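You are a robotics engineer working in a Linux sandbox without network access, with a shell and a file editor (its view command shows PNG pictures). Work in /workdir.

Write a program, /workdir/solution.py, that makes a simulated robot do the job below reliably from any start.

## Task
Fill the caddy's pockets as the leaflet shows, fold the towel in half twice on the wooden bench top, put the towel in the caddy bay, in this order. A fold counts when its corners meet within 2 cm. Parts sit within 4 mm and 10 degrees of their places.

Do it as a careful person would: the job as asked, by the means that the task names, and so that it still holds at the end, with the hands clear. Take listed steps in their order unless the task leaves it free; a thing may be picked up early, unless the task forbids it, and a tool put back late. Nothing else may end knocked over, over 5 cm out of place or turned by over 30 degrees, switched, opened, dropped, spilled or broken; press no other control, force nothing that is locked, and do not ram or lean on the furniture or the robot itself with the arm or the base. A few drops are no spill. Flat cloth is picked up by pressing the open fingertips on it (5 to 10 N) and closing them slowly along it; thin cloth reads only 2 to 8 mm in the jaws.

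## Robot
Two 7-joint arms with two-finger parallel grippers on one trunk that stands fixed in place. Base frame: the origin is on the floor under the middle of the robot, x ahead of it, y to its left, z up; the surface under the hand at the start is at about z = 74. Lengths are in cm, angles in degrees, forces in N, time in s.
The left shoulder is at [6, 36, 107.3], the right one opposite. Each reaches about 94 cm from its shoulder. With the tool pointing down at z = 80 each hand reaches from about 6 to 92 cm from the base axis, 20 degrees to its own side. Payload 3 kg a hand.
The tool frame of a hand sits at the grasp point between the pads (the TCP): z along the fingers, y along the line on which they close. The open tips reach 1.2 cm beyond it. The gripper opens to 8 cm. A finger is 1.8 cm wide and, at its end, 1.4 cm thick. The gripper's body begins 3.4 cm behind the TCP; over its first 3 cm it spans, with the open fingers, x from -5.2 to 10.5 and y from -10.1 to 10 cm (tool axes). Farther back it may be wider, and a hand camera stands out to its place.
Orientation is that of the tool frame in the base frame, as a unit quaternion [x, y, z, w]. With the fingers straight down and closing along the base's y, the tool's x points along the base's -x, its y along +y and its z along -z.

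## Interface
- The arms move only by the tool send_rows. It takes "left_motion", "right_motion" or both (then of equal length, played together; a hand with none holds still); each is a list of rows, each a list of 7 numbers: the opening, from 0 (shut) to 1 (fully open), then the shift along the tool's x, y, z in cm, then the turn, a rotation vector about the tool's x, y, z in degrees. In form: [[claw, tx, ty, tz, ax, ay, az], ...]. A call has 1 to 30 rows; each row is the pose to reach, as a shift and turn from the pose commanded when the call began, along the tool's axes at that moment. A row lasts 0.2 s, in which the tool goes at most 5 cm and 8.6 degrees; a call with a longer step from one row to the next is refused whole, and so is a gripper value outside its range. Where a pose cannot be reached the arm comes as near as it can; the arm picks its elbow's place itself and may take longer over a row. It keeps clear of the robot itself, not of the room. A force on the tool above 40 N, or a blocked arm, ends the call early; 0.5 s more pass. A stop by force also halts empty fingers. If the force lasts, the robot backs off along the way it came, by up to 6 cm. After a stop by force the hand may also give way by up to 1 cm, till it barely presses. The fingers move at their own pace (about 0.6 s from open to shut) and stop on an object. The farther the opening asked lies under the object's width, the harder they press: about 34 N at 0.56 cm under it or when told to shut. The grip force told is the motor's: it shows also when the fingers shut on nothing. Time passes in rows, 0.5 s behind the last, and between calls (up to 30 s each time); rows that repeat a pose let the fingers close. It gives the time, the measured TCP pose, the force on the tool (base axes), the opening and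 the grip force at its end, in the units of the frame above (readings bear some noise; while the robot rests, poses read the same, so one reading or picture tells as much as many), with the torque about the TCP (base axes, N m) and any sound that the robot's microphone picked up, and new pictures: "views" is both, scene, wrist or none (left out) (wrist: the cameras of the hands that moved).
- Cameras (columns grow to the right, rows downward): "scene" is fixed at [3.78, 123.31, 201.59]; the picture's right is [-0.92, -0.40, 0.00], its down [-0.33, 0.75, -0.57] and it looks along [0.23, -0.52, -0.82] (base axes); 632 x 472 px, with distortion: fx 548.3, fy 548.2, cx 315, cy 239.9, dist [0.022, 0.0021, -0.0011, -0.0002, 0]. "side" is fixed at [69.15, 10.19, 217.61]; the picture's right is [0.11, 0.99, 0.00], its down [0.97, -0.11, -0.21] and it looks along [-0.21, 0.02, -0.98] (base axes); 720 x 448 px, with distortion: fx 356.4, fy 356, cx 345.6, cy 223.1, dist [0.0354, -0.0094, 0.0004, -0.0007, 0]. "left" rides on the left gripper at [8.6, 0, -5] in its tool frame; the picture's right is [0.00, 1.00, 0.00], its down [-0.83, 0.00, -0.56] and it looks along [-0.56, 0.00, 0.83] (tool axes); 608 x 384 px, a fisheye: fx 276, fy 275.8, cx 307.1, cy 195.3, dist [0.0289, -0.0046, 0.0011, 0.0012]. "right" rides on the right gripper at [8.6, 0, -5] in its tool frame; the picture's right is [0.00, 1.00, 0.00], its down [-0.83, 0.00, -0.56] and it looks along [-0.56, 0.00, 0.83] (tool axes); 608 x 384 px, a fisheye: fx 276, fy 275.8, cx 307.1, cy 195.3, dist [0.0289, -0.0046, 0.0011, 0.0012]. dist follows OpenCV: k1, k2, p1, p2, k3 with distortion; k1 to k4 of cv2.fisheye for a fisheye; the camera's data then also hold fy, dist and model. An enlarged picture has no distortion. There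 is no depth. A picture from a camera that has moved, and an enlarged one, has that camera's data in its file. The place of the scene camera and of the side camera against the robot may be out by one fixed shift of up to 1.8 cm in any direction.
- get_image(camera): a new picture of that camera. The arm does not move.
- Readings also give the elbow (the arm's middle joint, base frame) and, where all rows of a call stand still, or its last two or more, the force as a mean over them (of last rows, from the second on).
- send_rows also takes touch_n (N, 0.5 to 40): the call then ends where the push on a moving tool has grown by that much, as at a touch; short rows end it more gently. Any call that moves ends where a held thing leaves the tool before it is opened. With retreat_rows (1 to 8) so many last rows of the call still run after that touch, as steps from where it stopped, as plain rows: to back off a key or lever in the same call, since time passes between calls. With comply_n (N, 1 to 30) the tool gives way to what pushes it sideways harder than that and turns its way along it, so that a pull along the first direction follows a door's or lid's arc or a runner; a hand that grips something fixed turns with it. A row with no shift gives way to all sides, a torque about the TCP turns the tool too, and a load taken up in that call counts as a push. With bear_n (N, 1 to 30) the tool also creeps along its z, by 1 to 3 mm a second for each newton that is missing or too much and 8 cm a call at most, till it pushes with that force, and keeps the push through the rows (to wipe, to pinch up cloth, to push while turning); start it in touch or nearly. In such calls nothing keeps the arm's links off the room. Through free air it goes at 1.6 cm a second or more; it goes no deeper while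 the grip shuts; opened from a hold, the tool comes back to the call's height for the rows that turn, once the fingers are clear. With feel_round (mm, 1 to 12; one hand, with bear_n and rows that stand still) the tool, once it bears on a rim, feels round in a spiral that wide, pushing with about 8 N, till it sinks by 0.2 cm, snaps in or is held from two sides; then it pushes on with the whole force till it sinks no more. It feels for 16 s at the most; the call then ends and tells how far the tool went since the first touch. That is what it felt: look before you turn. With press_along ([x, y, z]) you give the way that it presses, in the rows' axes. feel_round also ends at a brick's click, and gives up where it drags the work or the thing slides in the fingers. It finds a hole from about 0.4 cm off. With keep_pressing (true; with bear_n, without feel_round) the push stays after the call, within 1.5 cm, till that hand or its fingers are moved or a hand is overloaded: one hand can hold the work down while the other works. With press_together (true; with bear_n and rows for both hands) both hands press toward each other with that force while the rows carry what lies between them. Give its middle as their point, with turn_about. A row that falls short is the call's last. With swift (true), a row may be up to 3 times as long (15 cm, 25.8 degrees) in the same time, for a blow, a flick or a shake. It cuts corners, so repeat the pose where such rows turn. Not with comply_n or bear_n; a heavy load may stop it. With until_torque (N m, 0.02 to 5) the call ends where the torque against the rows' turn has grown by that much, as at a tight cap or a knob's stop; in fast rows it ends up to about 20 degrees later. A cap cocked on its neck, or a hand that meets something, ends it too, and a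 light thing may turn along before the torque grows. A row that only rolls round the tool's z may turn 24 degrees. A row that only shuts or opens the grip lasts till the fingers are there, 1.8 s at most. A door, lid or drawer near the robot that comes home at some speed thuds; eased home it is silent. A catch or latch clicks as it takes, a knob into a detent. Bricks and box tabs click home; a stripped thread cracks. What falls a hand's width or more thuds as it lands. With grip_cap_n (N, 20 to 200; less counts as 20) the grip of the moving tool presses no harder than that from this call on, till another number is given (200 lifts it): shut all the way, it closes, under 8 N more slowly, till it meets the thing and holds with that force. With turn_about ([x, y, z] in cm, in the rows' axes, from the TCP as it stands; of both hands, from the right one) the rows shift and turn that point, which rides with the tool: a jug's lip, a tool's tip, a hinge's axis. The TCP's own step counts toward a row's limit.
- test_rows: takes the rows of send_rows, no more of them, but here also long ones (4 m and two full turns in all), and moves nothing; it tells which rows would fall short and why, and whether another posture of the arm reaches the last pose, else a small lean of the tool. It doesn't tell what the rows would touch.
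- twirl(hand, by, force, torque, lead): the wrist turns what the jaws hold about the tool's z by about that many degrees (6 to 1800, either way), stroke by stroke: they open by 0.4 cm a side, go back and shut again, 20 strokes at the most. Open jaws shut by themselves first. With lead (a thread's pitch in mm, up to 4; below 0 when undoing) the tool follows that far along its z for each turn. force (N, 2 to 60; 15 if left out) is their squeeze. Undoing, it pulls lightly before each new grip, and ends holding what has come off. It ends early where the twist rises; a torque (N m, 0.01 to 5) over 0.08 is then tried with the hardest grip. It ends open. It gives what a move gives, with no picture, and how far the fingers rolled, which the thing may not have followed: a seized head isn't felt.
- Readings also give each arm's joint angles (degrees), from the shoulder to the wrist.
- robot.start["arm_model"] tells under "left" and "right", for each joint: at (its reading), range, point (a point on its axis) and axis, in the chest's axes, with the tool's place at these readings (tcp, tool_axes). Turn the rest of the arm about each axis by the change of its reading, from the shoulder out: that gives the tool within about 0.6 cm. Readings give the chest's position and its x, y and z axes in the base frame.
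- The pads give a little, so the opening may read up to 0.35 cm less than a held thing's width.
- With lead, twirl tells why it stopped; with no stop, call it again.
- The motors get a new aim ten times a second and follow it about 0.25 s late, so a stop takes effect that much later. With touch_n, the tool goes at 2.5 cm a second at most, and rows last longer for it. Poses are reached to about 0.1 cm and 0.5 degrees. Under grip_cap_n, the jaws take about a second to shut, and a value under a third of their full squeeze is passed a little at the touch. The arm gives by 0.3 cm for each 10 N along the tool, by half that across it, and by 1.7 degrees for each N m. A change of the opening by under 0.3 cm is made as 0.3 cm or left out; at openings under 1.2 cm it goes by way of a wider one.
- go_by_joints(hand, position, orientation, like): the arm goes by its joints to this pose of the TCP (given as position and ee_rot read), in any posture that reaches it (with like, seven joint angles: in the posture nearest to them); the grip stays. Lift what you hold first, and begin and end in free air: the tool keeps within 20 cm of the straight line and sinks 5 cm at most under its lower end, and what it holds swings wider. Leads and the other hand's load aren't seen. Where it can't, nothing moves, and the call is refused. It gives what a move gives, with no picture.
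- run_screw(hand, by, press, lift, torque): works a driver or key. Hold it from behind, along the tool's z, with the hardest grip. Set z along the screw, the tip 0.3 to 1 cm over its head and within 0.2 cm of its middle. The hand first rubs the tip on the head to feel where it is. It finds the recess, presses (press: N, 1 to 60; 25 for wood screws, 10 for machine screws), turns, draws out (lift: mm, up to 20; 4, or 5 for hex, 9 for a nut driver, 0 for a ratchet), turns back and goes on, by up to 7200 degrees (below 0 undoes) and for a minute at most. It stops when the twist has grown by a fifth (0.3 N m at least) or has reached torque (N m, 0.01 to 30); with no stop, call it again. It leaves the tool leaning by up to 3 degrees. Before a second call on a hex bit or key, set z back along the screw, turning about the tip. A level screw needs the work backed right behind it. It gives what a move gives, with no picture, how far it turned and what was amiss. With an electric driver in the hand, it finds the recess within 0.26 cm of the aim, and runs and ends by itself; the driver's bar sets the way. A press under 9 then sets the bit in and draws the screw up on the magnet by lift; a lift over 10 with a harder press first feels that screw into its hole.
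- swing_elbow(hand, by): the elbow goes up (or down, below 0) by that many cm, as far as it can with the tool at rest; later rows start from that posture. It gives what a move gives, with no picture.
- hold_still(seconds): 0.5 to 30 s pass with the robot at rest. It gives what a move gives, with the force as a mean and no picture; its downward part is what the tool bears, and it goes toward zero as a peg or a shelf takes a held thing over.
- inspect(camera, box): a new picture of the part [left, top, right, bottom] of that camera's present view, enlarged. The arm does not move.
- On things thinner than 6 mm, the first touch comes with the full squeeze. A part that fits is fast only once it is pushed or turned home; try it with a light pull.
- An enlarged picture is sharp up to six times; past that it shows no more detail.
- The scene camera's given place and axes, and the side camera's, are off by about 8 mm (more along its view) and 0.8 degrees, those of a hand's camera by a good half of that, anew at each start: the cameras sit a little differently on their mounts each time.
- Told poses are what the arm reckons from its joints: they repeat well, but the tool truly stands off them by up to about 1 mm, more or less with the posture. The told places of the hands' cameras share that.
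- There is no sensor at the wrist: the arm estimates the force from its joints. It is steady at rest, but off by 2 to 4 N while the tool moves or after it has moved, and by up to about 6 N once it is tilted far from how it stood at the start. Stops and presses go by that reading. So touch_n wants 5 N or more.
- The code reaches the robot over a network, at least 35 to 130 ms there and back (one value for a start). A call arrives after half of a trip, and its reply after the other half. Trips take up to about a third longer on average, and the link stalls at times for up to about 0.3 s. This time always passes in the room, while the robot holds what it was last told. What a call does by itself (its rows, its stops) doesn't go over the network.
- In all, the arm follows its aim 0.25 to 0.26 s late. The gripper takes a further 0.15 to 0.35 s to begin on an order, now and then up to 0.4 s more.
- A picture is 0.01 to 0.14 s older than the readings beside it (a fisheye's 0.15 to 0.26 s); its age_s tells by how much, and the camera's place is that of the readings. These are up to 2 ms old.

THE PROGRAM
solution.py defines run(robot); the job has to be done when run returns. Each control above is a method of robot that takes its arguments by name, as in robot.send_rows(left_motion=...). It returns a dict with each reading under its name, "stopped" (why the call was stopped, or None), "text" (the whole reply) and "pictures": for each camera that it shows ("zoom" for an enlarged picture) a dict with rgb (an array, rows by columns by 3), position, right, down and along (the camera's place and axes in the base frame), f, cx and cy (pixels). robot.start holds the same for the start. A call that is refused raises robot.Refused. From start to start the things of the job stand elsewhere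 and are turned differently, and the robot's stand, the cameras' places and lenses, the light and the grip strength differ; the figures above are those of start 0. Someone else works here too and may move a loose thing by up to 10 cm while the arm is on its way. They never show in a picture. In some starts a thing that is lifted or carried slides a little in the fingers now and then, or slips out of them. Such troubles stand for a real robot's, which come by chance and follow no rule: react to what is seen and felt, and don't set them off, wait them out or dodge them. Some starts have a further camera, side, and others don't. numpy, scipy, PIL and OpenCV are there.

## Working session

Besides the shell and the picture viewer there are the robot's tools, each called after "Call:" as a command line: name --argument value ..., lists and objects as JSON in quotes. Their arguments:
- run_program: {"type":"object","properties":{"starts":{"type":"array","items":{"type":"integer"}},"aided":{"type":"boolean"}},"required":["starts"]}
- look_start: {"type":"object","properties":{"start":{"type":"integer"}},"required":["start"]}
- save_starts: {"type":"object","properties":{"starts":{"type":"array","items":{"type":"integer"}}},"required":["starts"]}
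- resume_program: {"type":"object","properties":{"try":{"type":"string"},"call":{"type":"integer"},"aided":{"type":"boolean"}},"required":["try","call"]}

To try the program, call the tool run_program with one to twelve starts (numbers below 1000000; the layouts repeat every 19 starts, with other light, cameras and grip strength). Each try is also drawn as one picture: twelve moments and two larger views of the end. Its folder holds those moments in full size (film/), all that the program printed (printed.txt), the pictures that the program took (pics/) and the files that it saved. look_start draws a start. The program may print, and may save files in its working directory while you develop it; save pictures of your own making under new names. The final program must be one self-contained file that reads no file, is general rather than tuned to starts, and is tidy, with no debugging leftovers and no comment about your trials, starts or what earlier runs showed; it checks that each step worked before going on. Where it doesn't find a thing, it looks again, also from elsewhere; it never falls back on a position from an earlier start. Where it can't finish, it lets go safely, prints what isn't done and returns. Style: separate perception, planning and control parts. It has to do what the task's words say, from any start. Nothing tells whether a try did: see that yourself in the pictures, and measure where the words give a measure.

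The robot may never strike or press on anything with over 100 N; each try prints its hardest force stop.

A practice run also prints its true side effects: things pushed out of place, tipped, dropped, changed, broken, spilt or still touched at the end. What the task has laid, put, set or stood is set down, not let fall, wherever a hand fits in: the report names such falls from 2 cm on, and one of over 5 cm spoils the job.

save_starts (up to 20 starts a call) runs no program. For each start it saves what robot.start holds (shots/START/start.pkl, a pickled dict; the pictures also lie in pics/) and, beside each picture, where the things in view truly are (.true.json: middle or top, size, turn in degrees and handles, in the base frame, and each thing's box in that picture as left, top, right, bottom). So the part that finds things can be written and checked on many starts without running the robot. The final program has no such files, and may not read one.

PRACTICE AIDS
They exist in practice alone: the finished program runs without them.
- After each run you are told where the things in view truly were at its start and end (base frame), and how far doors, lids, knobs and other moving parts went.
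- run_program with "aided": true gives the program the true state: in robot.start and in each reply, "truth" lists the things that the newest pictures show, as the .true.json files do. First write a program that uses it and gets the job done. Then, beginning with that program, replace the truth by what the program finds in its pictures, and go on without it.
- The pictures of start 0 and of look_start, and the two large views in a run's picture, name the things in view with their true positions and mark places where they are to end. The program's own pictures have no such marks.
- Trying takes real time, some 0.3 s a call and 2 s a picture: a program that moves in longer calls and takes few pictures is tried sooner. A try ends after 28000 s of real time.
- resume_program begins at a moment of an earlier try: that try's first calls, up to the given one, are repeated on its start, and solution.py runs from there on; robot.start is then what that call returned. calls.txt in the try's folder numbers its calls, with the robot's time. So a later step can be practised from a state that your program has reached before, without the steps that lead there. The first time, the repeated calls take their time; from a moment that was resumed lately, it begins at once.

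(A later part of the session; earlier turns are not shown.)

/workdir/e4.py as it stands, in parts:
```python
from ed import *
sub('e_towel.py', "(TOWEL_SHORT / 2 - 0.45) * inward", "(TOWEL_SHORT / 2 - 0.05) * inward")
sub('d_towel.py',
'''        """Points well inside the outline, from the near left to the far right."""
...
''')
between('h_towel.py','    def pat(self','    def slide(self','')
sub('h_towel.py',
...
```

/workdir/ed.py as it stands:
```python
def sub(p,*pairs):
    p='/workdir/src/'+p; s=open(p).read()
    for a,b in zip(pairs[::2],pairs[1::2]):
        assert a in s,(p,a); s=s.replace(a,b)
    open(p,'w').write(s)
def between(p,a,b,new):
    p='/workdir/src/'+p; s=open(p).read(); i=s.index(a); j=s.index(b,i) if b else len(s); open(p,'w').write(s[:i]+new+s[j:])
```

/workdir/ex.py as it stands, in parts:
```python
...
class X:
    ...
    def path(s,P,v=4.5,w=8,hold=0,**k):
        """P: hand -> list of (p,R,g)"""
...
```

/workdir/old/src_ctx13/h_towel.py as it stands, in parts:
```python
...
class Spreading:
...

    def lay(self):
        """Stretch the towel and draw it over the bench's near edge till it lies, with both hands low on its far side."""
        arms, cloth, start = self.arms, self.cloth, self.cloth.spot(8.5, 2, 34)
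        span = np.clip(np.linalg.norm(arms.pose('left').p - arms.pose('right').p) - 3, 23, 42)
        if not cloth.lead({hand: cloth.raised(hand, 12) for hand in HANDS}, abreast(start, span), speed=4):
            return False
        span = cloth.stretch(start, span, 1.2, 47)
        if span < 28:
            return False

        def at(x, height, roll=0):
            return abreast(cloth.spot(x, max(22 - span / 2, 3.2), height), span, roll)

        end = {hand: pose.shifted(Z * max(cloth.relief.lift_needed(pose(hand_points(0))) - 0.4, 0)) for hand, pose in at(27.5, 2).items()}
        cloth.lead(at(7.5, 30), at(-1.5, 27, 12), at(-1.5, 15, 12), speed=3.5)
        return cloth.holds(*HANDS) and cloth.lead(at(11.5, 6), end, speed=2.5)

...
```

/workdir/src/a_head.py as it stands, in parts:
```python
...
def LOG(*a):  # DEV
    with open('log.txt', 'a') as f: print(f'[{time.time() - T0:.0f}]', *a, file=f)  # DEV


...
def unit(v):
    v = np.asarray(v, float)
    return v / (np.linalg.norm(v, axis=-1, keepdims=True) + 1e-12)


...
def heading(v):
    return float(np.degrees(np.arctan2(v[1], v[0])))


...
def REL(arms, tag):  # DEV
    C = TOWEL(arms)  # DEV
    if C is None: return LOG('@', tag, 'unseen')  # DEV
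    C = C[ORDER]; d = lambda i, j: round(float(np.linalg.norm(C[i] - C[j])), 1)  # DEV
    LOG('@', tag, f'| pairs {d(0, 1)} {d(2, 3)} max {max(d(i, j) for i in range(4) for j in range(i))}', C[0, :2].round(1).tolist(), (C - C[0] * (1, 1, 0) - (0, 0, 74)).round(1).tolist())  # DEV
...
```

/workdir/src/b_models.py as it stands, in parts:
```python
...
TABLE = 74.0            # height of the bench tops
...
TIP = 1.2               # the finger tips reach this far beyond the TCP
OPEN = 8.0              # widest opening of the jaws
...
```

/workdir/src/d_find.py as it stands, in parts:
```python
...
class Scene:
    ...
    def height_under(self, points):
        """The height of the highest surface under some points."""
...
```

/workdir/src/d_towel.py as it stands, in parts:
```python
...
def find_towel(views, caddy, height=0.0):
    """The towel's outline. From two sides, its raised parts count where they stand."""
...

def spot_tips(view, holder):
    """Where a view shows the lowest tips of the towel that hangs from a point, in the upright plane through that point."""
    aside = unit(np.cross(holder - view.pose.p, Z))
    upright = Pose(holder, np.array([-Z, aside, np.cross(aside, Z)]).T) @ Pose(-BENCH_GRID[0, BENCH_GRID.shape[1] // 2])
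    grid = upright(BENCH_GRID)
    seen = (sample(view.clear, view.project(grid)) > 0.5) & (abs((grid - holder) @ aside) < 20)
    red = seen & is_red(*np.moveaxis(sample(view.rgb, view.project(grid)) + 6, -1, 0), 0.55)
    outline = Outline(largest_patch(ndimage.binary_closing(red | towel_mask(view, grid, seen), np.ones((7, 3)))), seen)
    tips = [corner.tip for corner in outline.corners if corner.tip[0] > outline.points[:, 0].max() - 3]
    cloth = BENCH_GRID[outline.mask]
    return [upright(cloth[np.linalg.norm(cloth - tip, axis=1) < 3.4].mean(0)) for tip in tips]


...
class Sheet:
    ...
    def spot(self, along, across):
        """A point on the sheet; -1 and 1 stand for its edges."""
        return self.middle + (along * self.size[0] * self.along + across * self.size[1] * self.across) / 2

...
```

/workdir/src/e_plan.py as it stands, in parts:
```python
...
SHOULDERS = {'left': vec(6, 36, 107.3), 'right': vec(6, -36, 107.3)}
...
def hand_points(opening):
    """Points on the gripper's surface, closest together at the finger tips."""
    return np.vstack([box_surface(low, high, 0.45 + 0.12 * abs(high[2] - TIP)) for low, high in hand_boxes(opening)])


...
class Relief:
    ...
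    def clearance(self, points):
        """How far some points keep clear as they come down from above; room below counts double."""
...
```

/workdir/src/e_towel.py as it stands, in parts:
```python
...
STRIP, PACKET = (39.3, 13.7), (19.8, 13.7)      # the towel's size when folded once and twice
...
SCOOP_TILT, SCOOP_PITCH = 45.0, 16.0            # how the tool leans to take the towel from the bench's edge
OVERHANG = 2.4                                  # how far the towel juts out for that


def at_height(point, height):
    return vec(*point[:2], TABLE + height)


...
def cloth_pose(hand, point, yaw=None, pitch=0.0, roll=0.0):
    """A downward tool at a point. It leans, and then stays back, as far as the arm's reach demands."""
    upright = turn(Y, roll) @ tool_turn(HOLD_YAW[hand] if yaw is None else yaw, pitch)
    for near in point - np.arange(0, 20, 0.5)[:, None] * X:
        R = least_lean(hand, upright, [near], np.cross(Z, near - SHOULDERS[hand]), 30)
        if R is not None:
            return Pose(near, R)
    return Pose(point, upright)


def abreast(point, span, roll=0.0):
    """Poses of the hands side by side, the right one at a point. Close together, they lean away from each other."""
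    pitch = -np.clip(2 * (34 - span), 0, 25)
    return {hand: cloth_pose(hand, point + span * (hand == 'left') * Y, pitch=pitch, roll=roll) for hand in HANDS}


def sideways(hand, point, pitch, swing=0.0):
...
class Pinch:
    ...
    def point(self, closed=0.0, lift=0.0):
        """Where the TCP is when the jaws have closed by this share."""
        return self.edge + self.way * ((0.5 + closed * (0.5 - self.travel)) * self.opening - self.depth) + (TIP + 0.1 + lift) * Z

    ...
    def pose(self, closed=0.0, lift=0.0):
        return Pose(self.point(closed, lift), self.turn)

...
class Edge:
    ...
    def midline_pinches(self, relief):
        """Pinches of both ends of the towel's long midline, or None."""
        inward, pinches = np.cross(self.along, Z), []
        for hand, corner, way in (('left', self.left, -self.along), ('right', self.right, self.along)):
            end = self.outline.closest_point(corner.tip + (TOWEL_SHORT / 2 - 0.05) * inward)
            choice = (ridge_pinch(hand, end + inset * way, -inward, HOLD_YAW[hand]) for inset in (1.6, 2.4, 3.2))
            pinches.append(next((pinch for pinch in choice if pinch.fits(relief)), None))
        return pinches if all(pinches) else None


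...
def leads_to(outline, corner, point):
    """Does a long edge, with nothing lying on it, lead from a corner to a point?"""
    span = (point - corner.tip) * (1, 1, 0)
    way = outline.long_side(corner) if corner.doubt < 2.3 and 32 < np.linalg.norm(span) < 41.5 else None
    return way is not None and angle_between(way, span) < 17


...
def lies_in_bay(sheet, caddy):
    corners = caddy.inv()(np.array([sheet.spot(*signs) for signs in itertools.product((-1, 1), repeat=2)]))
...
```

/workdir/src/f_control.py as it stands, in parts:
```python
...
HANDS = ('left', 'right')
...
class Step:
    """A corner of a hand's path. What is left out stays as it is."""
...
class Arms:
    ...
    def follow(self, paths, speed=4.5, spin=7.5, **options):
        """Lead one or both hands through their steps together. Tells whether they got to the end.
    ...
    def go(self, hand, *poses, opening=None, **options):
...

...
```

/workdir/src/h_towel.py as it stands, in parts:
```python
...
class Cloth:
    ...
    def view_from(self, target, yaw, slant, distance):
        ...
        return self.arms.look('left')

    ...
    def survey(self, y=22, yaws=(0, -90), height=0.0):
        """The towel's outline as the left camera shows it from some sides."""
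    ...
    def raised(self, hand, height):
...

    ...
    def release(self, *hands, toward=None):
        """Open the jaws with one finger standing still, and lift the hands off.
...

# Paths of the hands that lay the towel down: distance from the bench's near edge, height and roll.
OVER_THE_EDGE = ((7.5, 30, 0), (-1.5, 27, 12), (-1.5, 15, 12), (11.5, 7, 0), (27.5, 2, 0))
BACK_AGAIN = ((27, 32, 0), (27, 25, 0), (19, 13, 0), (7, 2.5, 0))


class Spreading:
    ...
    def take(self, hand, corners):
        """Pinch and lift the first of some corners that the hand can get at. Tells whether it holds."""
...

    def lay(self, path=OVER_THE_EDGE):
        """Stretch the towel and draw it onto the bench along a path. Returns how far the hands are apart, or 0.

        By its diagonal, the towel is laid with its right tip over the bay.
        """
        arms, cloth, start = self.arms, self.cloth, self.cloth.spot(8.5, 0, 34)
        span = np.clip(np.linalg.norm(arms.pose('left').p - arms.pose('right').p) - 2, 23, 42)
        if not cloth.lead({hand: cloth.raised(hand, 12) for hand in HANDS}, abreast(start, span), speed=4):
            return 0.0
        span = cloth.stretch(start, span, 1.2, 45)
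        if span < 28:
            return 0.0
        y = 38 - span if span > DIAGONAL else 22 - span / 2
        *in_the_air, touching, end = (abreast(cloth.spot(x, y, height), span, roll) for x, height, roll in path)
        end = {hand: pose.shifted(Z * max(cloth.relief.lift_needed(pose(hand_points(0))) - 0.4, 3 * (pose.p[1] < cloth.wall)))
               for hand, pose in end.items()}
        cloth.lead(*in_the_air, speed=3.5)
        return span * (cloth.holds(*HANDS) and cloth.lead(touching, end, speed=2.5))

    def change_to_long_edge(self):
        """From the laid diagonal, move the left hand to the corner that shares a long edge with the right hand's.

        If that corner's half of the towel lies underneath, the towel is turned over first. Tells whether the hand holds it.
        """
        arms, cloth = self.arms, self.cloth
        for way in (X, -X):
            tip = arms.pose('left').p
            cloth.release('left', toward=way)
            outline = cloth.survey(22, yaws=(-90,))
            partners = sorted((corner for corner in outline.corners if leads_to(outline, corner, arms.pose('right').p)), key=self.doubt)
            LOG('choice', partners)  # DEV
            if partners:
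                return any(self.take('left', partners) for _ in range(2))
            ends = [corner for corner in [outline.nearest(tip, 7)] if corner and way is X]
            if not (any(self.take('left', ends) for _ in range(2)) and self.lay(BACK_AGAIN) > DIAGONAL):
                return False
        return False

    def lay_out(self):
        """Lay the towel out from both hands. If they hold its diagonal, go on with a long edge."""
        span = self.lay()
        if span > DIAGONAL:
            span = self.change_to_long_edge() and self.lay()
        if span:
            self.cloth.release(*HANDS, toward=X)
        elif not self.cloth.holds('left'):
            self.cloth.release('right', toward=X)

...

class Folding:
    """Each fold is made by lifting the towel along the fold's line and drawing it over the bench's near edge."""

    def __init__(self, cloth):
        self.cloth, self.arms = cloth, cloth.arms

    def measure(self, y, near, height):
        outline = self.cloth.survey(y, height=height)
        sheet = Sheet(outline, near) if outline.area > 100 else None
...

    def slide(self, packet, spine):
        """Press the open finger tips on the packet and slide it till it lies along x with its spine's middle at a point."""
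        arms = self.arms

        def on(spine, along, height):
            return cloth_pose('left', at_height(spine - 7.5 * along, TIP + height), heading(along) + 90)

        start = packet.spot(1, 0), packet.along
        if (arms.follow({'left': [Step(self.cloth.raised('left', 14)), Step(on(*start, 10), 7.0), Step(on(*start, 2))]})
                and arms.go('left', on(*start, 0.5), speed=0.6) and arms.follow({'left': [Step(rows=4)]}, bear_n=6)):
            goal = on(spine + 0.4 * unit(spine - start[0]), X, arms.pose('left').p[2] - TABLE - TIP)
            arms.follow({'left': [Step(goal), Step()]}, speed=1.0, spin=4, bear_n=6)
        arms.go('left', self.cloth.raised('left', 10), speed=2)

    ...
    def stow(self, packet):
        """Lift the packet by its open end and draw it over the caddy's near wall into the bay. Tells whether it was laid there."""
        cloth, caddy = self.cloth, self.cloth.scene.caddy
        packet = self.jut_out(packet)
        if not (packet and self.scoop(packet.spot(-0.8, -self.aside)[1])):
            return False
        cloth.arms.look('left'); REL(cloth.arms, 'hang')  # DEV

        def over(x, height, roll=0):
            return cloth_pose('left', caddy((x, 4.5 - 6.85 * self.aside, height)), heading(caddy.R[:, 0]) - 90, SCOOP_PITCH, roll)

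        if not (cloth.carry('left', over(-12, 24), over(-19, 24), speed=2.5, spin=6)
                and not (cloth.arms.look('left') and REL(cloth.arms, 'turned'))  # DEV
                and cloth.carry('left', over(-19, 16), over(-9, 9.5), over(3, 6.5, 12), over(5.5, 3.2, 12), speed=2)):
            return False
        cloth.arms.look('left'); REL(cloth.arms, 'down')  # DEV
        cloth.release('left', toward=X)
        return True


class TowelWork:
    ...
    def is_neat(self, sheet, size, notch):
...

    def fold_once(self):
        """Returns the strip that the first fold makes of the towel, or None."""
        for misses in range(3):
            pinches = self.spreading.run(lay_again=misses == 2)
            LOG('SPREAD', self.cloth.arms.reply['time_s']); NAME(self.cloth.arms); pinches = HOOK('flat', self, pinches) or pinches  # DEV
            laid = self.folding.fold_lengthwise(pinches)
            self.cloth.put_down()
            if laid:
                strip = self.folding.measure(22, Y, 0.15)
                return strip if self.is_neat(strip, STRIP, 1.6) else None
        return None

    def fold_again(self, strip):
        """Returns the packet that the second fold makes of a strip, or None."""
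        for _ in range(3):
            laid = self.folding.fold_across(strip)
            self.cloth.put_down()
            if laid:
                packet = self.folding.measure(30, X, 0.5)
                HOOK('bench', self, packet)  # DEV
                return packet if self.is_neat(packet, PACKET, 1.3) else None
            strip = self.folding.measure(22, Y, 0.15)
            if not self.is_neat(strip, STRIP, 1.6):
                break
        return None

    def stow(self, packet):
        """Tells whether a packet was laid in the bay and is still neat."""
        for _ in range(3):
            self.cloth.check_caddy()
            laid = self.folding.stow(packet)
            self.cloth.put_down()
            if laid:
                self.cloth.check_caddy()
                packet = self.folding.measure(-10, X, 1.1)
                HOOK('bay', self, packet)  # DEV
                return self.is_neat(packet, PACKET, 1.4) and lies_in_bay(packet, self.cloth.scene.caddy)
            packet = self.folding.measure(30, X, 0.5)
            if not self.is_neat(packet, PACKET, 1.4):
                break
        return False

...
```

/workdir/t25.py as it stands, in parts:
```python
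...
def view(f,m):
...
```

```bash
cd /workdir && cat > e5.py <<'E'
from ed import *
sub('d_towel.py','''def spot_tips(view, holder):''','''def rise_at(corner, view, caddy, height):
    """How far the towel stands above a height at a corner, by how far beyond it a slanted view shows the cloth."""
    sight, points = corner - view.pose.p, find_towel([view], caddy, height).points - corner
    beyond = points[np.linalg.norm(points, axis=1) < 5, :2] @ sight[:2]
    return max(beyond, default=0.0) * -sight[2] / (sight[:2] @ sight[:2])


def spot_tips(view, holder):''')
sub('e_towel.py','''OVERHANG = 2.4                                  # how far the towel juts out for that
''','''OVERHANG = 2.4                                  # how far the towel juts out for that
SCOOP_ASIDE = 0.33                              # it is taken this share of the way from its middle to its corners
''',
'''np.cross(Z, near - SHOULDERS[hand]), 30)''','''np.cross(Z, near - SHOULDERS[hand]), 38)''',
'''    """Poses of the hands side by side, the right one at a point. Close together, they lean away from each other."""
    pitch = -np.clip(2 * (34 - span), 0, 25)
    return {hand: cloth_pose(hand, point + span * (hand == 'left') * Y, pitch=pitch, roll=roll) for hand in HANDS}
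''','''    """Poses of the hands side by side, the right one at a point. Close together, they lean away from each other."""
    pitch = -np.clip(2 * (34 - span), 0, 25)
    right = cloth_pose('right', point, pitch=pitch, roll=roll)
    return {'left': cloth_pose('left', right.p + span * Y, pitch=pitch, roll=roll), 'right': right}
''',
'''for inset in (1.6, 2.4, 3.2))''','''for inset in (1.6, 1.1, 2.4, 3.2))''')
sub('h_towel.py','''# Paths of the hands that lay the towel down: distance from the bench's near edge, height and roll.
OVER_THE_EDGE = ((7.5, 30, 0), (-1.5, 27, 12), (-1.5, 15, 12), (11.5, 7, 0), (27.5, 2, 0))
BACK_AGAIN = ((27, 32, 0), (27, 25, 0), (19, 13, 0), (7, 2.5, 0))
''','''# The path of the hands that lay the towel down: distance from the bench's near edge, height and roll.
LAYING_PATH = ((7.5, 30, 0), (-1.5, 27, 12), (-1.5, 15, 12), (11.5, 7, 0), (27.5, 2, 0))
''',
'''    def lay(self, path=OVER_THE_EDGE):
        """Stretch the towel and draw it onto the bench along a path. Returns''','''    def lay(self):
        """Stretch the towel and draw it over the near edge onto the bench. Returns''',
'for x, height, roll in path)','for x, height, roll in LAYING_PATH)',
'''packet.spot(-0.8, -self.aside)''','''packet.spot(-0.8, -SCOOP_ASIDE)''',
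'''4.5 - 6.85 * self.aside''','''4.5 - SCOOP_ASIDE * PACKET[1] / 2''',
'''    def slide(self, packet, spine):''','''    def curl(self, packet, side):
        """How far the packet's corners stand up; if they do, they are first pressed down. They lie at its spot(side, side)."""
        cloth, corner, outward = self.cloth, packet.spot(side, side), side * unit(packet.along + packet.across)
        top = cloth.scene.height_under([corner]) - TABLE + 0.5

        def rise():
            return rise_at(corner, cloth.view_from(corner, heading(outward), 56, 27), cloth.scene.caddy, top)

        def at(inside, height):
            return cloth_pose('left', at_height(corner - inside * outward, TIP + top + height), -45)

        before = rise()
        REL(self.arms, f'rise {before:.2f} top {top:.1f}')  # DEV
        if before < PRESS_FROM or cloth.relief.clearance(at(0.7, 0)(hand_points(0))) < 0.2:
            return before
        if self.arms.go('left', cloth.raised('left', 14), at(4, 10), at(4, 2.5), opening=0.0) and self.arms.go('left', at(3.5, 1.1), at(0.7, 0.6), speed=0.8):
            self.arms.follow({'left': [Step(rows=16)]}, bear_n=7)
        self.arms.follow({'left': [Step(cloth.raised('left', 6)), Step(cloth.raised('left', 14), OPEN)]}, speed=2)
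        after = rise(); REL(self.arms, f'pressed {after:.2f}'); return after  # DEV
        return rise()

    def slide(self, packet, spine):''',
'''return packet if self.is_neat(packet, PACKET, 1.3) else None''','''return packet if self.is_neat(packet, PACKET, 1.3) and self.lies_low(packet, -1) else None''',
'''return self.is_neat(packet, PACKET, 1.4) and lies_in_bay(packet, self.cloth.scene.caddy)''','''return self.is_neat(packet, PACKET, 1.4) and lies_in_bay(packet, self.cloth.scene.caddy) and self.lies_low(packet, 1)''',
'''    def fold_once(self):''','''    def lies_low(self, packet, side):
        return self.folding.curl(packet, side) < 0.85 * self.leniency ** 2

    def fold_once(self):''',
'''class Folding:''','''PRESS_FROM = 0.25


class Folding:''')
between('h_towel.py','    def change_to_long_edge(self):','    def lay_out(self):','''    def change_to_long_edge(self):
        """From the laid diagonal, move the left hand to the corner that shares a long edge with the right hand's.

        Tells whether it holds that corner; it doesn't try while that half of the towel lies underneath.
        """
        cloth = self.cloth
        cloth.release('left', toward=X)
        outline = cloth.survey(22, yaws=(-90,))
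        partners = sorted((corner for corner in outline.corners if leads_to(outline, corner, self.arms.pose('right').p)), key=self.doubt)
        LOG('choice', partners)  # DEV
        return any(self.take('left', partners) for _ in range(2))

''')
E
cat ed.py; python e5.py; sed -n '/def change_to_long_edge/,/def takeable/p' src/h_towel.py; grep -n "def height_under" -A12 src/*.py; sed -n '1,/PARTS/p' runs/101_start77/log.txt | cut -c1-190 | head -120
```

```text
def sub(p,*pairs):
    p='/workdir/src/'+p; s=open(p).read()
    for a,b in zip(pairs[::2],pairs[1::2]):
        assert a in s,(p,a); s=s.replace(a,b)
    open(p,'w').write(s)
def between(p,a,b,new):
    p='/workdir/src/'+p; s=open(p).read(); i=s.index(a); j=s.index(b,i) if b else len(s); open(p,'w').write(s[:i]+new+s[j:])
    def change_to_long_edge(self):
        """From the laid diagonal, move the left hand to the corner that shares a long edge with the right hand's.

        Tells whether it holds that corner; it doesn't try while that half of the towel lies underneath.
        """
        cloth = self.cloth
        cloth.release('left', toward=X)
        outline = cloth.survey(22, yaws=(-90,))
        partners = sorted((corner for corner in outline.corners if leads_to(outline, corner, self.arms.pose('right').p)), key=self.doubt)
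        LOG('choice', partners)  # DEV
        return any(self.take('left', partners) for _ in range(2))

    def lay_out(self):
        """Lay the towel out from both hands. If they hold its diagonal, go on with a long edge."""
        span = self.lay()
        if span > DIAGONAL:
            span = self.change_to_long_edge() and self.lay()
        if span:
            self.cloth.release(*HANDS, toward=X)
        elif not self.cloth.holds('left'):
            self.cloth.release('right', toward=X)

    def takeable(self, edge):
src/d_find.py:74:    def height_under(self, points):
src/d_find.py-75-        """The height of the highest surface under some points."""
src/d_find.py-76-        heights = [TABLE]
src/d_find.py-77-        for solid, pose in self.fixtures():
src/d_find.py-78-            local, low, high = pose.inv()(points)[:, :2], solid.corners.min(0), solid.corners.max(0)
src/d_find.py-79-            if ((local > low[:2]) & (local < high[:2])).all(1).any():
src/d_find.py-80-                heights.append(TABLE + high[2])
src/d_find.py-81-        return max(heights)
src/d_find.py-82-
src/d_find.py-83-
src/d_find.py-84-def slid(pose, x, pivot):
src/d_find.py-85-    """A pose shifted by x[:2] in the level plane and turned by x[2] (radians) about an upright axis."""
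src/d_find.py-86-    spin = turn(Z, np.degrees(x[2]))
[88] survey <[50.64  9.23 74.  ] yaw -0.3 z [0. 0. 1.]> mount [ 0.46 -0.07 -0.49 -0.   -0.    0.  ] 
    battery pack [ 58.1  -13.08  78.4 ] T0 y-90 q0.73  
    cell [ 63.03 -10.9   78.55] T0 y119 q0.51  
    cell [ 62.98 -15.31  78.55] T0 y118 q0.43  
    motor [ 47.59 -10.14  77.7 ] T0 y13 q0.60  
    fuse case [33.19 -5.99 75.13] T90 y-138 q0.72  
    grease pot [ 53.14 -13.06  77.7 ] T1 y72 q0.40  
    servo [ 42.74 -12.99  76.95] T0 y-91 q0.54 
[122] examined fuse case [33.07 -6.06 75.13] T90 q0.63 <[34.51 -7.72 75.13] yaw 40.9 z [-0.65  0.76  0.  ]> moved [  0.18 180.  ] | err [-0.13  0.24  0.03] T90.0/89 y-1.1
[128] plan fuse case ASIDE grip 3.72 take 1.70 leave 1.22 <[-1.2  -0.65  2.2 ] yaw 0.0 z [0. 1. 0.]> w 4.4 open 5.0 
    take <[32.17 -6.84 75.78] yaw 40.9 z [-0.  0. -1.]> leave <[ 39.13 -29.09  75.78] yaw -160.0 z [ 0. -0. -1.]> drop 0.0
[140] hover [ 0.31 -0.38  0.  ] turn 0.9 q0.64 | err [ 0.18 -0.14  0.03] T90.0/89 y-0.2
[146]    64.5 stopped in row 2 (right hand): the force on the tool changed by as much as was asked; the commanded pose now l r [32.49 -7.17 76.27] F[ 0.8 -1.4  0.4] w4.9 [[0.49, 0.49]]
[198] survey <[50.72  9.12 74.  ] yaw -0.5 z [0. 0. 1.]> mount [ 0.46 -0.07 -0.49 -0.   -0.    0.  ] 
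    battery pack [ 57.99 -13.19  78.4 ] T0 y-91 q0.70  
    motor [ 47.52 -10.26  77.7 ] T0 y14 q0.52  
    fuse case [33.17 -6.14 75.13] T90 y42 q0.70  
    servo [ 42.69 -13.08  76.95] T0 y-93 q0.50  
    cell [ 62.98 -10.94  79.95] T0 y118 q0.44  
    cell [ 62.94 -15.36  79.35] T4 y19 q0.39  
    grease pot [ 53.07 -13.15  77.6 ] T0 y-17 q0.36 
[208] plan battery pack HOME grip 0.51 take 0.41 leave 0.33 <[0.  0.  5.9] yaw -90.0 z [ 0.  0. -1.]> w 5.6 open 7.4 
    take <[ 57.99 -13.19  81.  ] yaw 179.5 z [-0. -0. -1.]> leave <[63.03 -0.99 80.5 ] yaw 179.5 z [ 0. -0. -1.]> drop 0.0
[215] hover [0.12 0.34 0.  ] turn 0.3 q0.91 | err [0.11 0.35 0.  ] T0.0/0 y-0.2
[222] gripped 5.58 of 5.6 off [ 0.01 -0.    0.05] [ 0.49 -0.65 -0.76]
[231]    fits [(np.float64(0.86), [0.01, 0.29, -0.11], np.float64(0.0)), (np.float64(0.82), [0.01, 0.29, -0.11], np.float64(0.0)), (np.float64(0.76), [0.01, 0.29, -0.1], np.float64(0.4))]
[231] held [ 0.01  0.29 -0.11] pitch 0.0 q0.86 w5.58 | err [0.06 0.36 0.22] T0.3/0 y0.5
[231] caddy [-0.13  0.27  0.  ] -0.29 q0.96
[238]    fits [(np.float64(0.86), [-0.03, -0.03, -0.01], np.float64(0.0)), (np.float64(0.82), [-0.03, -0.03, -0.01], np.float64(0.0)), (np.float64(0.77), [-0.03, -0.03, 0.0], np.float64(0.3)
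[238] held [-0.03 -0.03 -0.01] pitch 0.0 q0.86 w5.58 | err [0.02 0.37 0.15] T0.1/0 y-0.1
[238] caddy [ 0.07 -0.    0.  ] -0.59 q0.90
[244] seat short 0.17 [-0.   -0.04  0.17] [ 0.  -2.5  1. ]
[250] placed battery pack [-0.08 -0.09  0.  ] q0.82 | err [-0.02  0.26  0.  ] T0.0/0 y-1.4
[255] plan cell HOME grip 0.09 take 0.39 leave 0.25 <[0.  0.  5.3] yaw 180.0 z [ 0.  0. -1.]> w 2.08 open 3.88 
    take <[ 62.98 -10.94  81.8 ] yaw -105.0 z [-0. -0. -1.]> leave <[58.28  1.24 79.9 ] yaw -165.0 z [ 0.  0. -1.]> drop 0.0
[260] hover [-0.19  0.45  0.  ] turn 13.3 q0.56 | err [-0.11  0.51  1.34] T0.0/0 y-165.2
[267] gripped 2.01 of 2.08 off [-0.03 -0.01 -0.03] [ 0.51 -1.1   0.86]
[275]    fits [(np.float64(0.51), [0.0, 0.27, 0.0], np.float64(0.0)), (np.float64(0.48), [-0.0, 0.28, 0.0], np.float64(0.0)), (np.float64(0.42), [-0.0, 0.28, 0.0], np.float64(0.0))]
[275] held [0.   0.27 0.  ] pitch 0.0 q0.51 w2.01 | err [0.26 0.44 1.26] T0.0/2 y151.5
[275] caddy [-0.15  0.18  0.  ] -0.64 q0.93
[282]    fits [(np.float64(0.59), [0.05, -0.08, 0.01], np.float64(0.0)), (np.float64(0.55), [0.05, -0.08, 0.01], np.float64(0.0)), (np.float64(0.48), [0.07, -0.08, 0.01], np.float64(0.2))]
[282] held [ 0.05 -0.08  0.01] pitch 0.0 q0.59 w2.01 | err [0.1  0.31 1.29] T0.1/2 y150.5
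[282] caddy [ 0.17 -0.12  0.  ] -0.94 q0.89
[287]    141.7 stopped in row 5 (right hand): the force on the tool changed by as much as was asked; the commanded pose now l r [58.36  1.1  81.25] F[ 1.1  1.3 -0.3] w2.01 [[1.34, 0.42]]
[320] FEEL cell depth 1.34 went [ 0.06  0.07 -0.13] []
[320] seat short 1.21 [0.09 0.11 1.21] [ 0.01 -0.71  6.9 ]
[325]    fits [(np.float64(0.64), [0.05, 0.07, 0.01], np.float64(0.0)), (np.float64(0.6), [0.05, 0.07, 0.01], np.float64(0.0)), (np.float64(0.56), [0.07, 0.08, 0.0], np.float64(0.2))]
[325] held [0.05 0.07 0.01] pitch 0.0 q0.64 w2.01 | err [0.13 0.37 1.07] T0.2/1 y146.4
[325] caddy [-0.07 -0.01  0.  ] -1.19 q0.93
[330]    162.8 stopped in row 6 (right hand): the force on the tool changed by as much as was asked; the commanded pose now l r [58.32  0.97 81.15] F[0.4 0.2 0. ] w2.01 [[1.23, 0.35]]
[365] FEEL cell depth 1.23 went [ 0.1   0.01 -0.04] []
[365] seat short 1.19 [0.13 0.02 1.19] [-0.23 -0.27  6.58]
[371]    fits [(np.float64(0.62), [0.04, -0.02, 0.0], np.float64(0.0)), (np.float64(0.58), [0.05, -0.01, 0.0], np.float64(0.0)), (np.float64(0.51), [0.07, -0.01, 0.0], np.float64(0.2))]
[371] held [ 0.04 -0.02  0.  ] pitch 0.0 q0.62 w2.01 | err [0.08 0.37 1.13] T0.4/1 y145.1
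[371] caddy [-0.03 -0.05  0.  ] -1.98 q0.93
[375]    183.8 stopped in row 5 (right hand): the force on the tool changed by as much as was asked; the commanded pose now l r [58.19  0.86 81.11] F[ 0.  -0.9  0.8] w2.01 [[1.19, 0.28]]
[410] FEEL cell depth 1.19 went [ 0.02  0.11 -0.05] []
[410] seat short 1.14 [0.03 0.14 1.14] [-0.14 -0.88  6.8 ]
[421]    fits [(np.float64(0.64), [0.05, 0.02, 0.01], np.float64(0.0)), (np.float64(0.6), [0.05, 0.02, 0.01], np.float64(0.0)), (np.float64(0.54), [0.07, 0.02, 0.01], np.float64(0.2))]
[421] held [0.05 0.02 0.01] pitch 0.0 q0.64 w2.01 | err [0.04 0.33 1.03] T0.4/0 y145.7
[425]    206.9 stopped in row 2 (right hand): the force on the tool changed by as much as was asked; the commanded pose now l r [ 59.8  -30.13  80.45] F[ 0.  -1.3  0.1] w2.01 [[1.17, 0.26]]
[444] examined cell [ 59.65 -30.1   77.45] T0 q0.55 <[ 59.65 -30.1   74.  ] yaw 4.9 z [0. 0. 1.]> moved [ 0.18 15.09] | err [ 0.25  0.3  -0.06] T0.0/0 y129.9
[460] examined cell [ 62.95 -15.17  79.95] T0 q0.47 <[ 62.95 -15.17  76.5 ] yaw -8.0 z [-0.  0.  1.]> moved [ 0.59 27.78] | err [0.05 0.23 1.34] T0.0/0 y82.0
[464] plan cell HOME grip 0.09 take 0.39 leave 0.25 <[0.  0.  5.3] yaw 180.0 z [ 0.  0. -1.]> w 2.08 open 3.88 
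    take <[ 62.95 -15.17  81.8 ] yaw -120.0 z [ 0. -0. -1.]> leave <[57.99  1.03 79.9 ] yaw -165.0 z [ 0.  0. -1.]> drop 0.0
[471] hover [-0.32 -0.11  0.  ] turn 24.2 q0.69 | err [-0.27  0.12  1.34] T0.0/0 y57.9
[478] gripped 2.01 of 2.08 off [-0.05 -0.05  0.02] [-0.61  1.4   1.57]
[485]    fits [(np.float64(0.5), [0.01, 0.18, 0.01], np.float64(0.0)), (np.float64(0.46), [0.01, 0.18, 0.01], np.float64(0.0)), (np.float64(0.41), [0.01, 0.18, 0.01], np.float64(0.0))]
[485] held [0.01 0.18 0.01] pitch 0.0 q0.50 w2.01 | err [-0.36  0.27  1.28] T0.2/1 y125.3
[485] caddy [-0.16  0.1   0.  ] -2.38 q0.91
[491]    fits [(np.float64(0.57), [0.0, 0.05, 0.01], np.float64(0.0)), (np.float64(0.53), [0.0, 0.05, 0.01], np.float64(0.0)), (np.float64(0.47), [0.01, 0.05, 0.01], np.float64(0.0))]
[491] held [0.   0.05 0.01] pitch 0.0 q0.57 w2.01 | err [-0.35  0.28  1.3 ] T0.4/2 y125.8
[491] caddy [ 0.07 -0.05  0.  ] -2.60 q0.92
[493]    SHORT [[0.95, 0.7]] [<[57.87  0.78 82.31] yaw -165.2 z [ 0.  0. -1.]>] 129, 0.992, 0.001, 0.006] | right_wrist_force: [-3.5, -4.1, 27.7] | right_moment: [-0.3, 0.0, -0.19] | right_w
[495]    252.4 stopped in row 2 (right hand): the force on the tool changed by as much as was asked; the commanded pose now l r [58.18  0.86 83.  ] F[ 2.1 -1.1 -2.4] w2.01 [[3.1, 0.8]]
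[512]    260.0 stopped in row 3 (right hand): it sank and bears again, or is held from two sides; the commanded pose is now t r [57.78  0.74 80.98] F[ 0.55 -1.15  5.31] w2.01 [[2.06, 0.28]]
[512] FEEL cell depth 3.09 went [-0.4  -0.12 -2.02] ['stopped in row 3 (right hand): it sank and bears again, or is held from two sides; the commanded pose is now the measured one']
[512] seat short 1.07 [-0.09 -0.04  1.07] [ 0.55 -1.15  5.31]
[518]    fits [(np.float64(0.64), [0.03, 0.02, 0.01], np.float64(0.0)), (np.float64(0.6), [0.03, 0.02, 0.01], np.float64(0.0)), (np.float64(0.54), [0.04, 0.02, 0.01], np.float64(0.1))]
[518] held [0.03 0.02 0.01] pitch 0.0 q0.64 w2.01 | err [-0.26  0.29  0.89] T0.2/2 y124.8
[518] caddy [ 0.03 -0.01  0.  ] -2.61 q0.91
[524]    263.9 stopped in row 6 (right hand): the force on the tool changed by as much as was asked; the commanded pose now l r [57.96  0.79 80.97] F[ 0.4 -0.4  1.9] w2.01 [[1.05, 0.37]]
[560] FEEL cell depth 1.05 went [ 0.09  0.02 -0.02] []
[560] seat short 1.03 [0.12 0.04 1.03] [ 0.   -0.64  6.76]
[565]    fits [(np.float64(0.74), [0.04, 0.05, 0.04], np.float64(0.0)), (np.float64(0.7), [0.04, 0.05, 0.04], np.float64(0.0)), (np.float64(0.64), [0.05, 0.05, 0.04], np.float64(0.2))]
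[565] held [0.04 0.05 0.04] pitch 0.0 q0.74 w2.01 | err [-0.36  0.3   0.93] T0.3/1 y124.6
[566] caddy [0.1  0.01 0.  ] -2.87 q0.93
[570]    285.2 stopped in row 6 (right hand): the force on the tool changed by as much as was asked; the commanded pose now l r [58.08  0.78 80.97] F[ 0.2 -0.9 -0.4] w2.01 [[1.02, 0.37]]
[605] FEEL cell depth 1.01 went [ 0.04  0.01 -0.02] []
[605] seat short 0.99 [0.08 0.09 0.99] [-0.15 -0.77  6.93]
[617]    fits [(np.float64(0.63), [0.0, 0.03, 0.01], np.float64(0.0)), (np.float64(0.59), [0.0, 0.03, 0.01], np.float64(0.0)), (np.float64(0.53), [0.02, 0.03, 0.01], np.float64(0.1))]
[617] held [0.   0.03 0.01] pitch 0.0 q0.63 w2.01 | err [-0.31  0.3   0.89] T0.2/1 y125.1
[622]    308.8 stopped in row 2 (right hand): the force on the tool changed by as much as was asked; the commanded pose now l r [ 47.17 -30.27  80.35] F[ 0.6 -1.  -0.3] w2.01 [[1.04, 0.27]]
[641] examined cell [ 47.17 -30.05  77.45] T0 q0.58 <[ 47.17 -30.05  74.  ] yaw -175.4 z [-0. -0.  1.]> moved [  0.18 164.55] | err [-0.13  0.25 -0.06] T0.0/0 y-70.4
[644] plan cell HOME grip 0.09 take 0.39 leave 0.25 <[0.  0.  5.3] yaw 180.0 z [ 0.  0. -1.]> w 2.08 open 3.88 
    take <[ 59.65 -30.1   79.3 ] yaw -135.0 z [-0. -0. -1.]> leave <[57.9   0.97 79.9 ] yaw -165.0 z [ 0.  0. -1.]> drop 0.0
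[648] hover [-0.24 -0.01  0.  ] turn 31.9 q0.96 | err [ 0.01  0.29 -0.06] T0.0/0 y161.8
[655] gripped 2.05 of 2.08 off [0.05 0.05 0.03] [ 1.3   0.23 -1.25]
[663]    fits [(np.float64(0.75), [0.12, 0.27, 0.06], np.float64(0.0)), (np.float64(0.71), [0.12, 0.28, 0.06], np.float64(0.0)), (np.float64(0.66), [0.14, 0.28, 0.04], np.float64(0.5))]
[663] held [0.12 0.27 0.06] pitch 0.0 q0.75 w2.05 | err [ 0.1   0.29 -0.15] T0.1/1 y-157.9
[663] caddy [ 0.31 -0.03  0.  ] -3.29 q0.87
[667]    fits [(np.float64(0.77), [0.01, -0.02, -0.02], np.float64(0.0)), (np.float64(0.73), [0.01, -0.02, -0.02], np.float64(0.0)), (np.float64(0.67), [0.02, -0.02, -0.03], np.float64(0.1))
[667] held [ 0.01 -0.02 -0.02] pitch 0.0 q0.77 w2.05 | err [ 0.05  0.35 -0.07] T0.1/1 y-158.3
[667] caddy [0.04 0.   0.  ] -3.44 q0.91
[672] seat short 0.04 [0.03 0.08 0.04] [ 1.  -1.5 -1.7]
[676] placed cell [-0.23 -0.03  0.  ] q0.92 | err [-0.12  0.36 -0.06] T0.0/0 y103.4
[680] plan cell HOME grip 0.09 take 0.39 leave 0.38 <[0.  0.  5.3] yaw 180.0 z [ 0.  0. -1.]> w 2.08 open 3.88 
    take <[ 47.17 -30.05  79.3 ] yaw -120.0 z [ 0.  0. -1.]> leave <[57.97 -3.   79.9 ] yaw -135.0 z [ 0.  0. -1.]> drop 0.0
[685] hover [-0.06  0.01  0.  ] turn 0.1 q0.96 | err [-0.19  0.26 -0.06] T0.0/0 y-70.5
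[689] gripped 2.01 of 2.08 off [-0.03 -0.03 -0.01] [-0.27  0.14  0.02]
[698]    fits [(np.float64(0.59), [-0.08, 0.36, -0.05], np.float64(0.0)), (np.float64(0.56), [-0.08, 0.37, -0.05], np.float64(0.0)), (np.float64(0.49), [-0.09, 0.37, -0.04], np.float64(0.3))
[698] held [-0.08  0.36 -0.05] pitch -0.0 q0.59 w2.01 | err [-0.15  0.43 -0.01] T0.1/0 y166.2
[698] caddy [-0.11 -0.1   0.  ] -3.33 q0.90
[703]    fits [(np.float64(0.7), [-0.02, -0.09, -0.03], np.float64(0.0)), (np.float64(0.66), [-0.02, -0.09, -0.03], np.float64(0.0)), (np.float64(0.6), [-0.02, -0.08, -0.03], np.float64(0.1)
[703] held [-0.02 -0.09 -0.03] pitch -0.0 q0.70 w2.01 | err [-0.1   0.38 -0.04] T0.1/0 y165.7
[703] caddy [-0.04  0.07  0.  ] -3.29 q0.91
[708] seat short 0.08 [0.01 0.01 0.08] [ 0.7 -1.3 -1. ]
[712] placed cell [-0.09 -0.1   0.  ] q0.85 | err [-0.23  0.22 -0.06] T0.0/0 y40.2
[715] plan motor HOME grip 0.07 take 0.41 leave 0.32 <[0.  0.  4.1] yaw 180.0 z [ 0.  0. -1.]> w 3.6 open 5.4 
    take <[ 47.52 -10.26  79.2 ] yaw -165.0 z [-0. -0. -1.]> leave <[52.78 -0.83 78.7 ] yaw -165.0 z [ 0.  0. -1.]> drop 0.0
```

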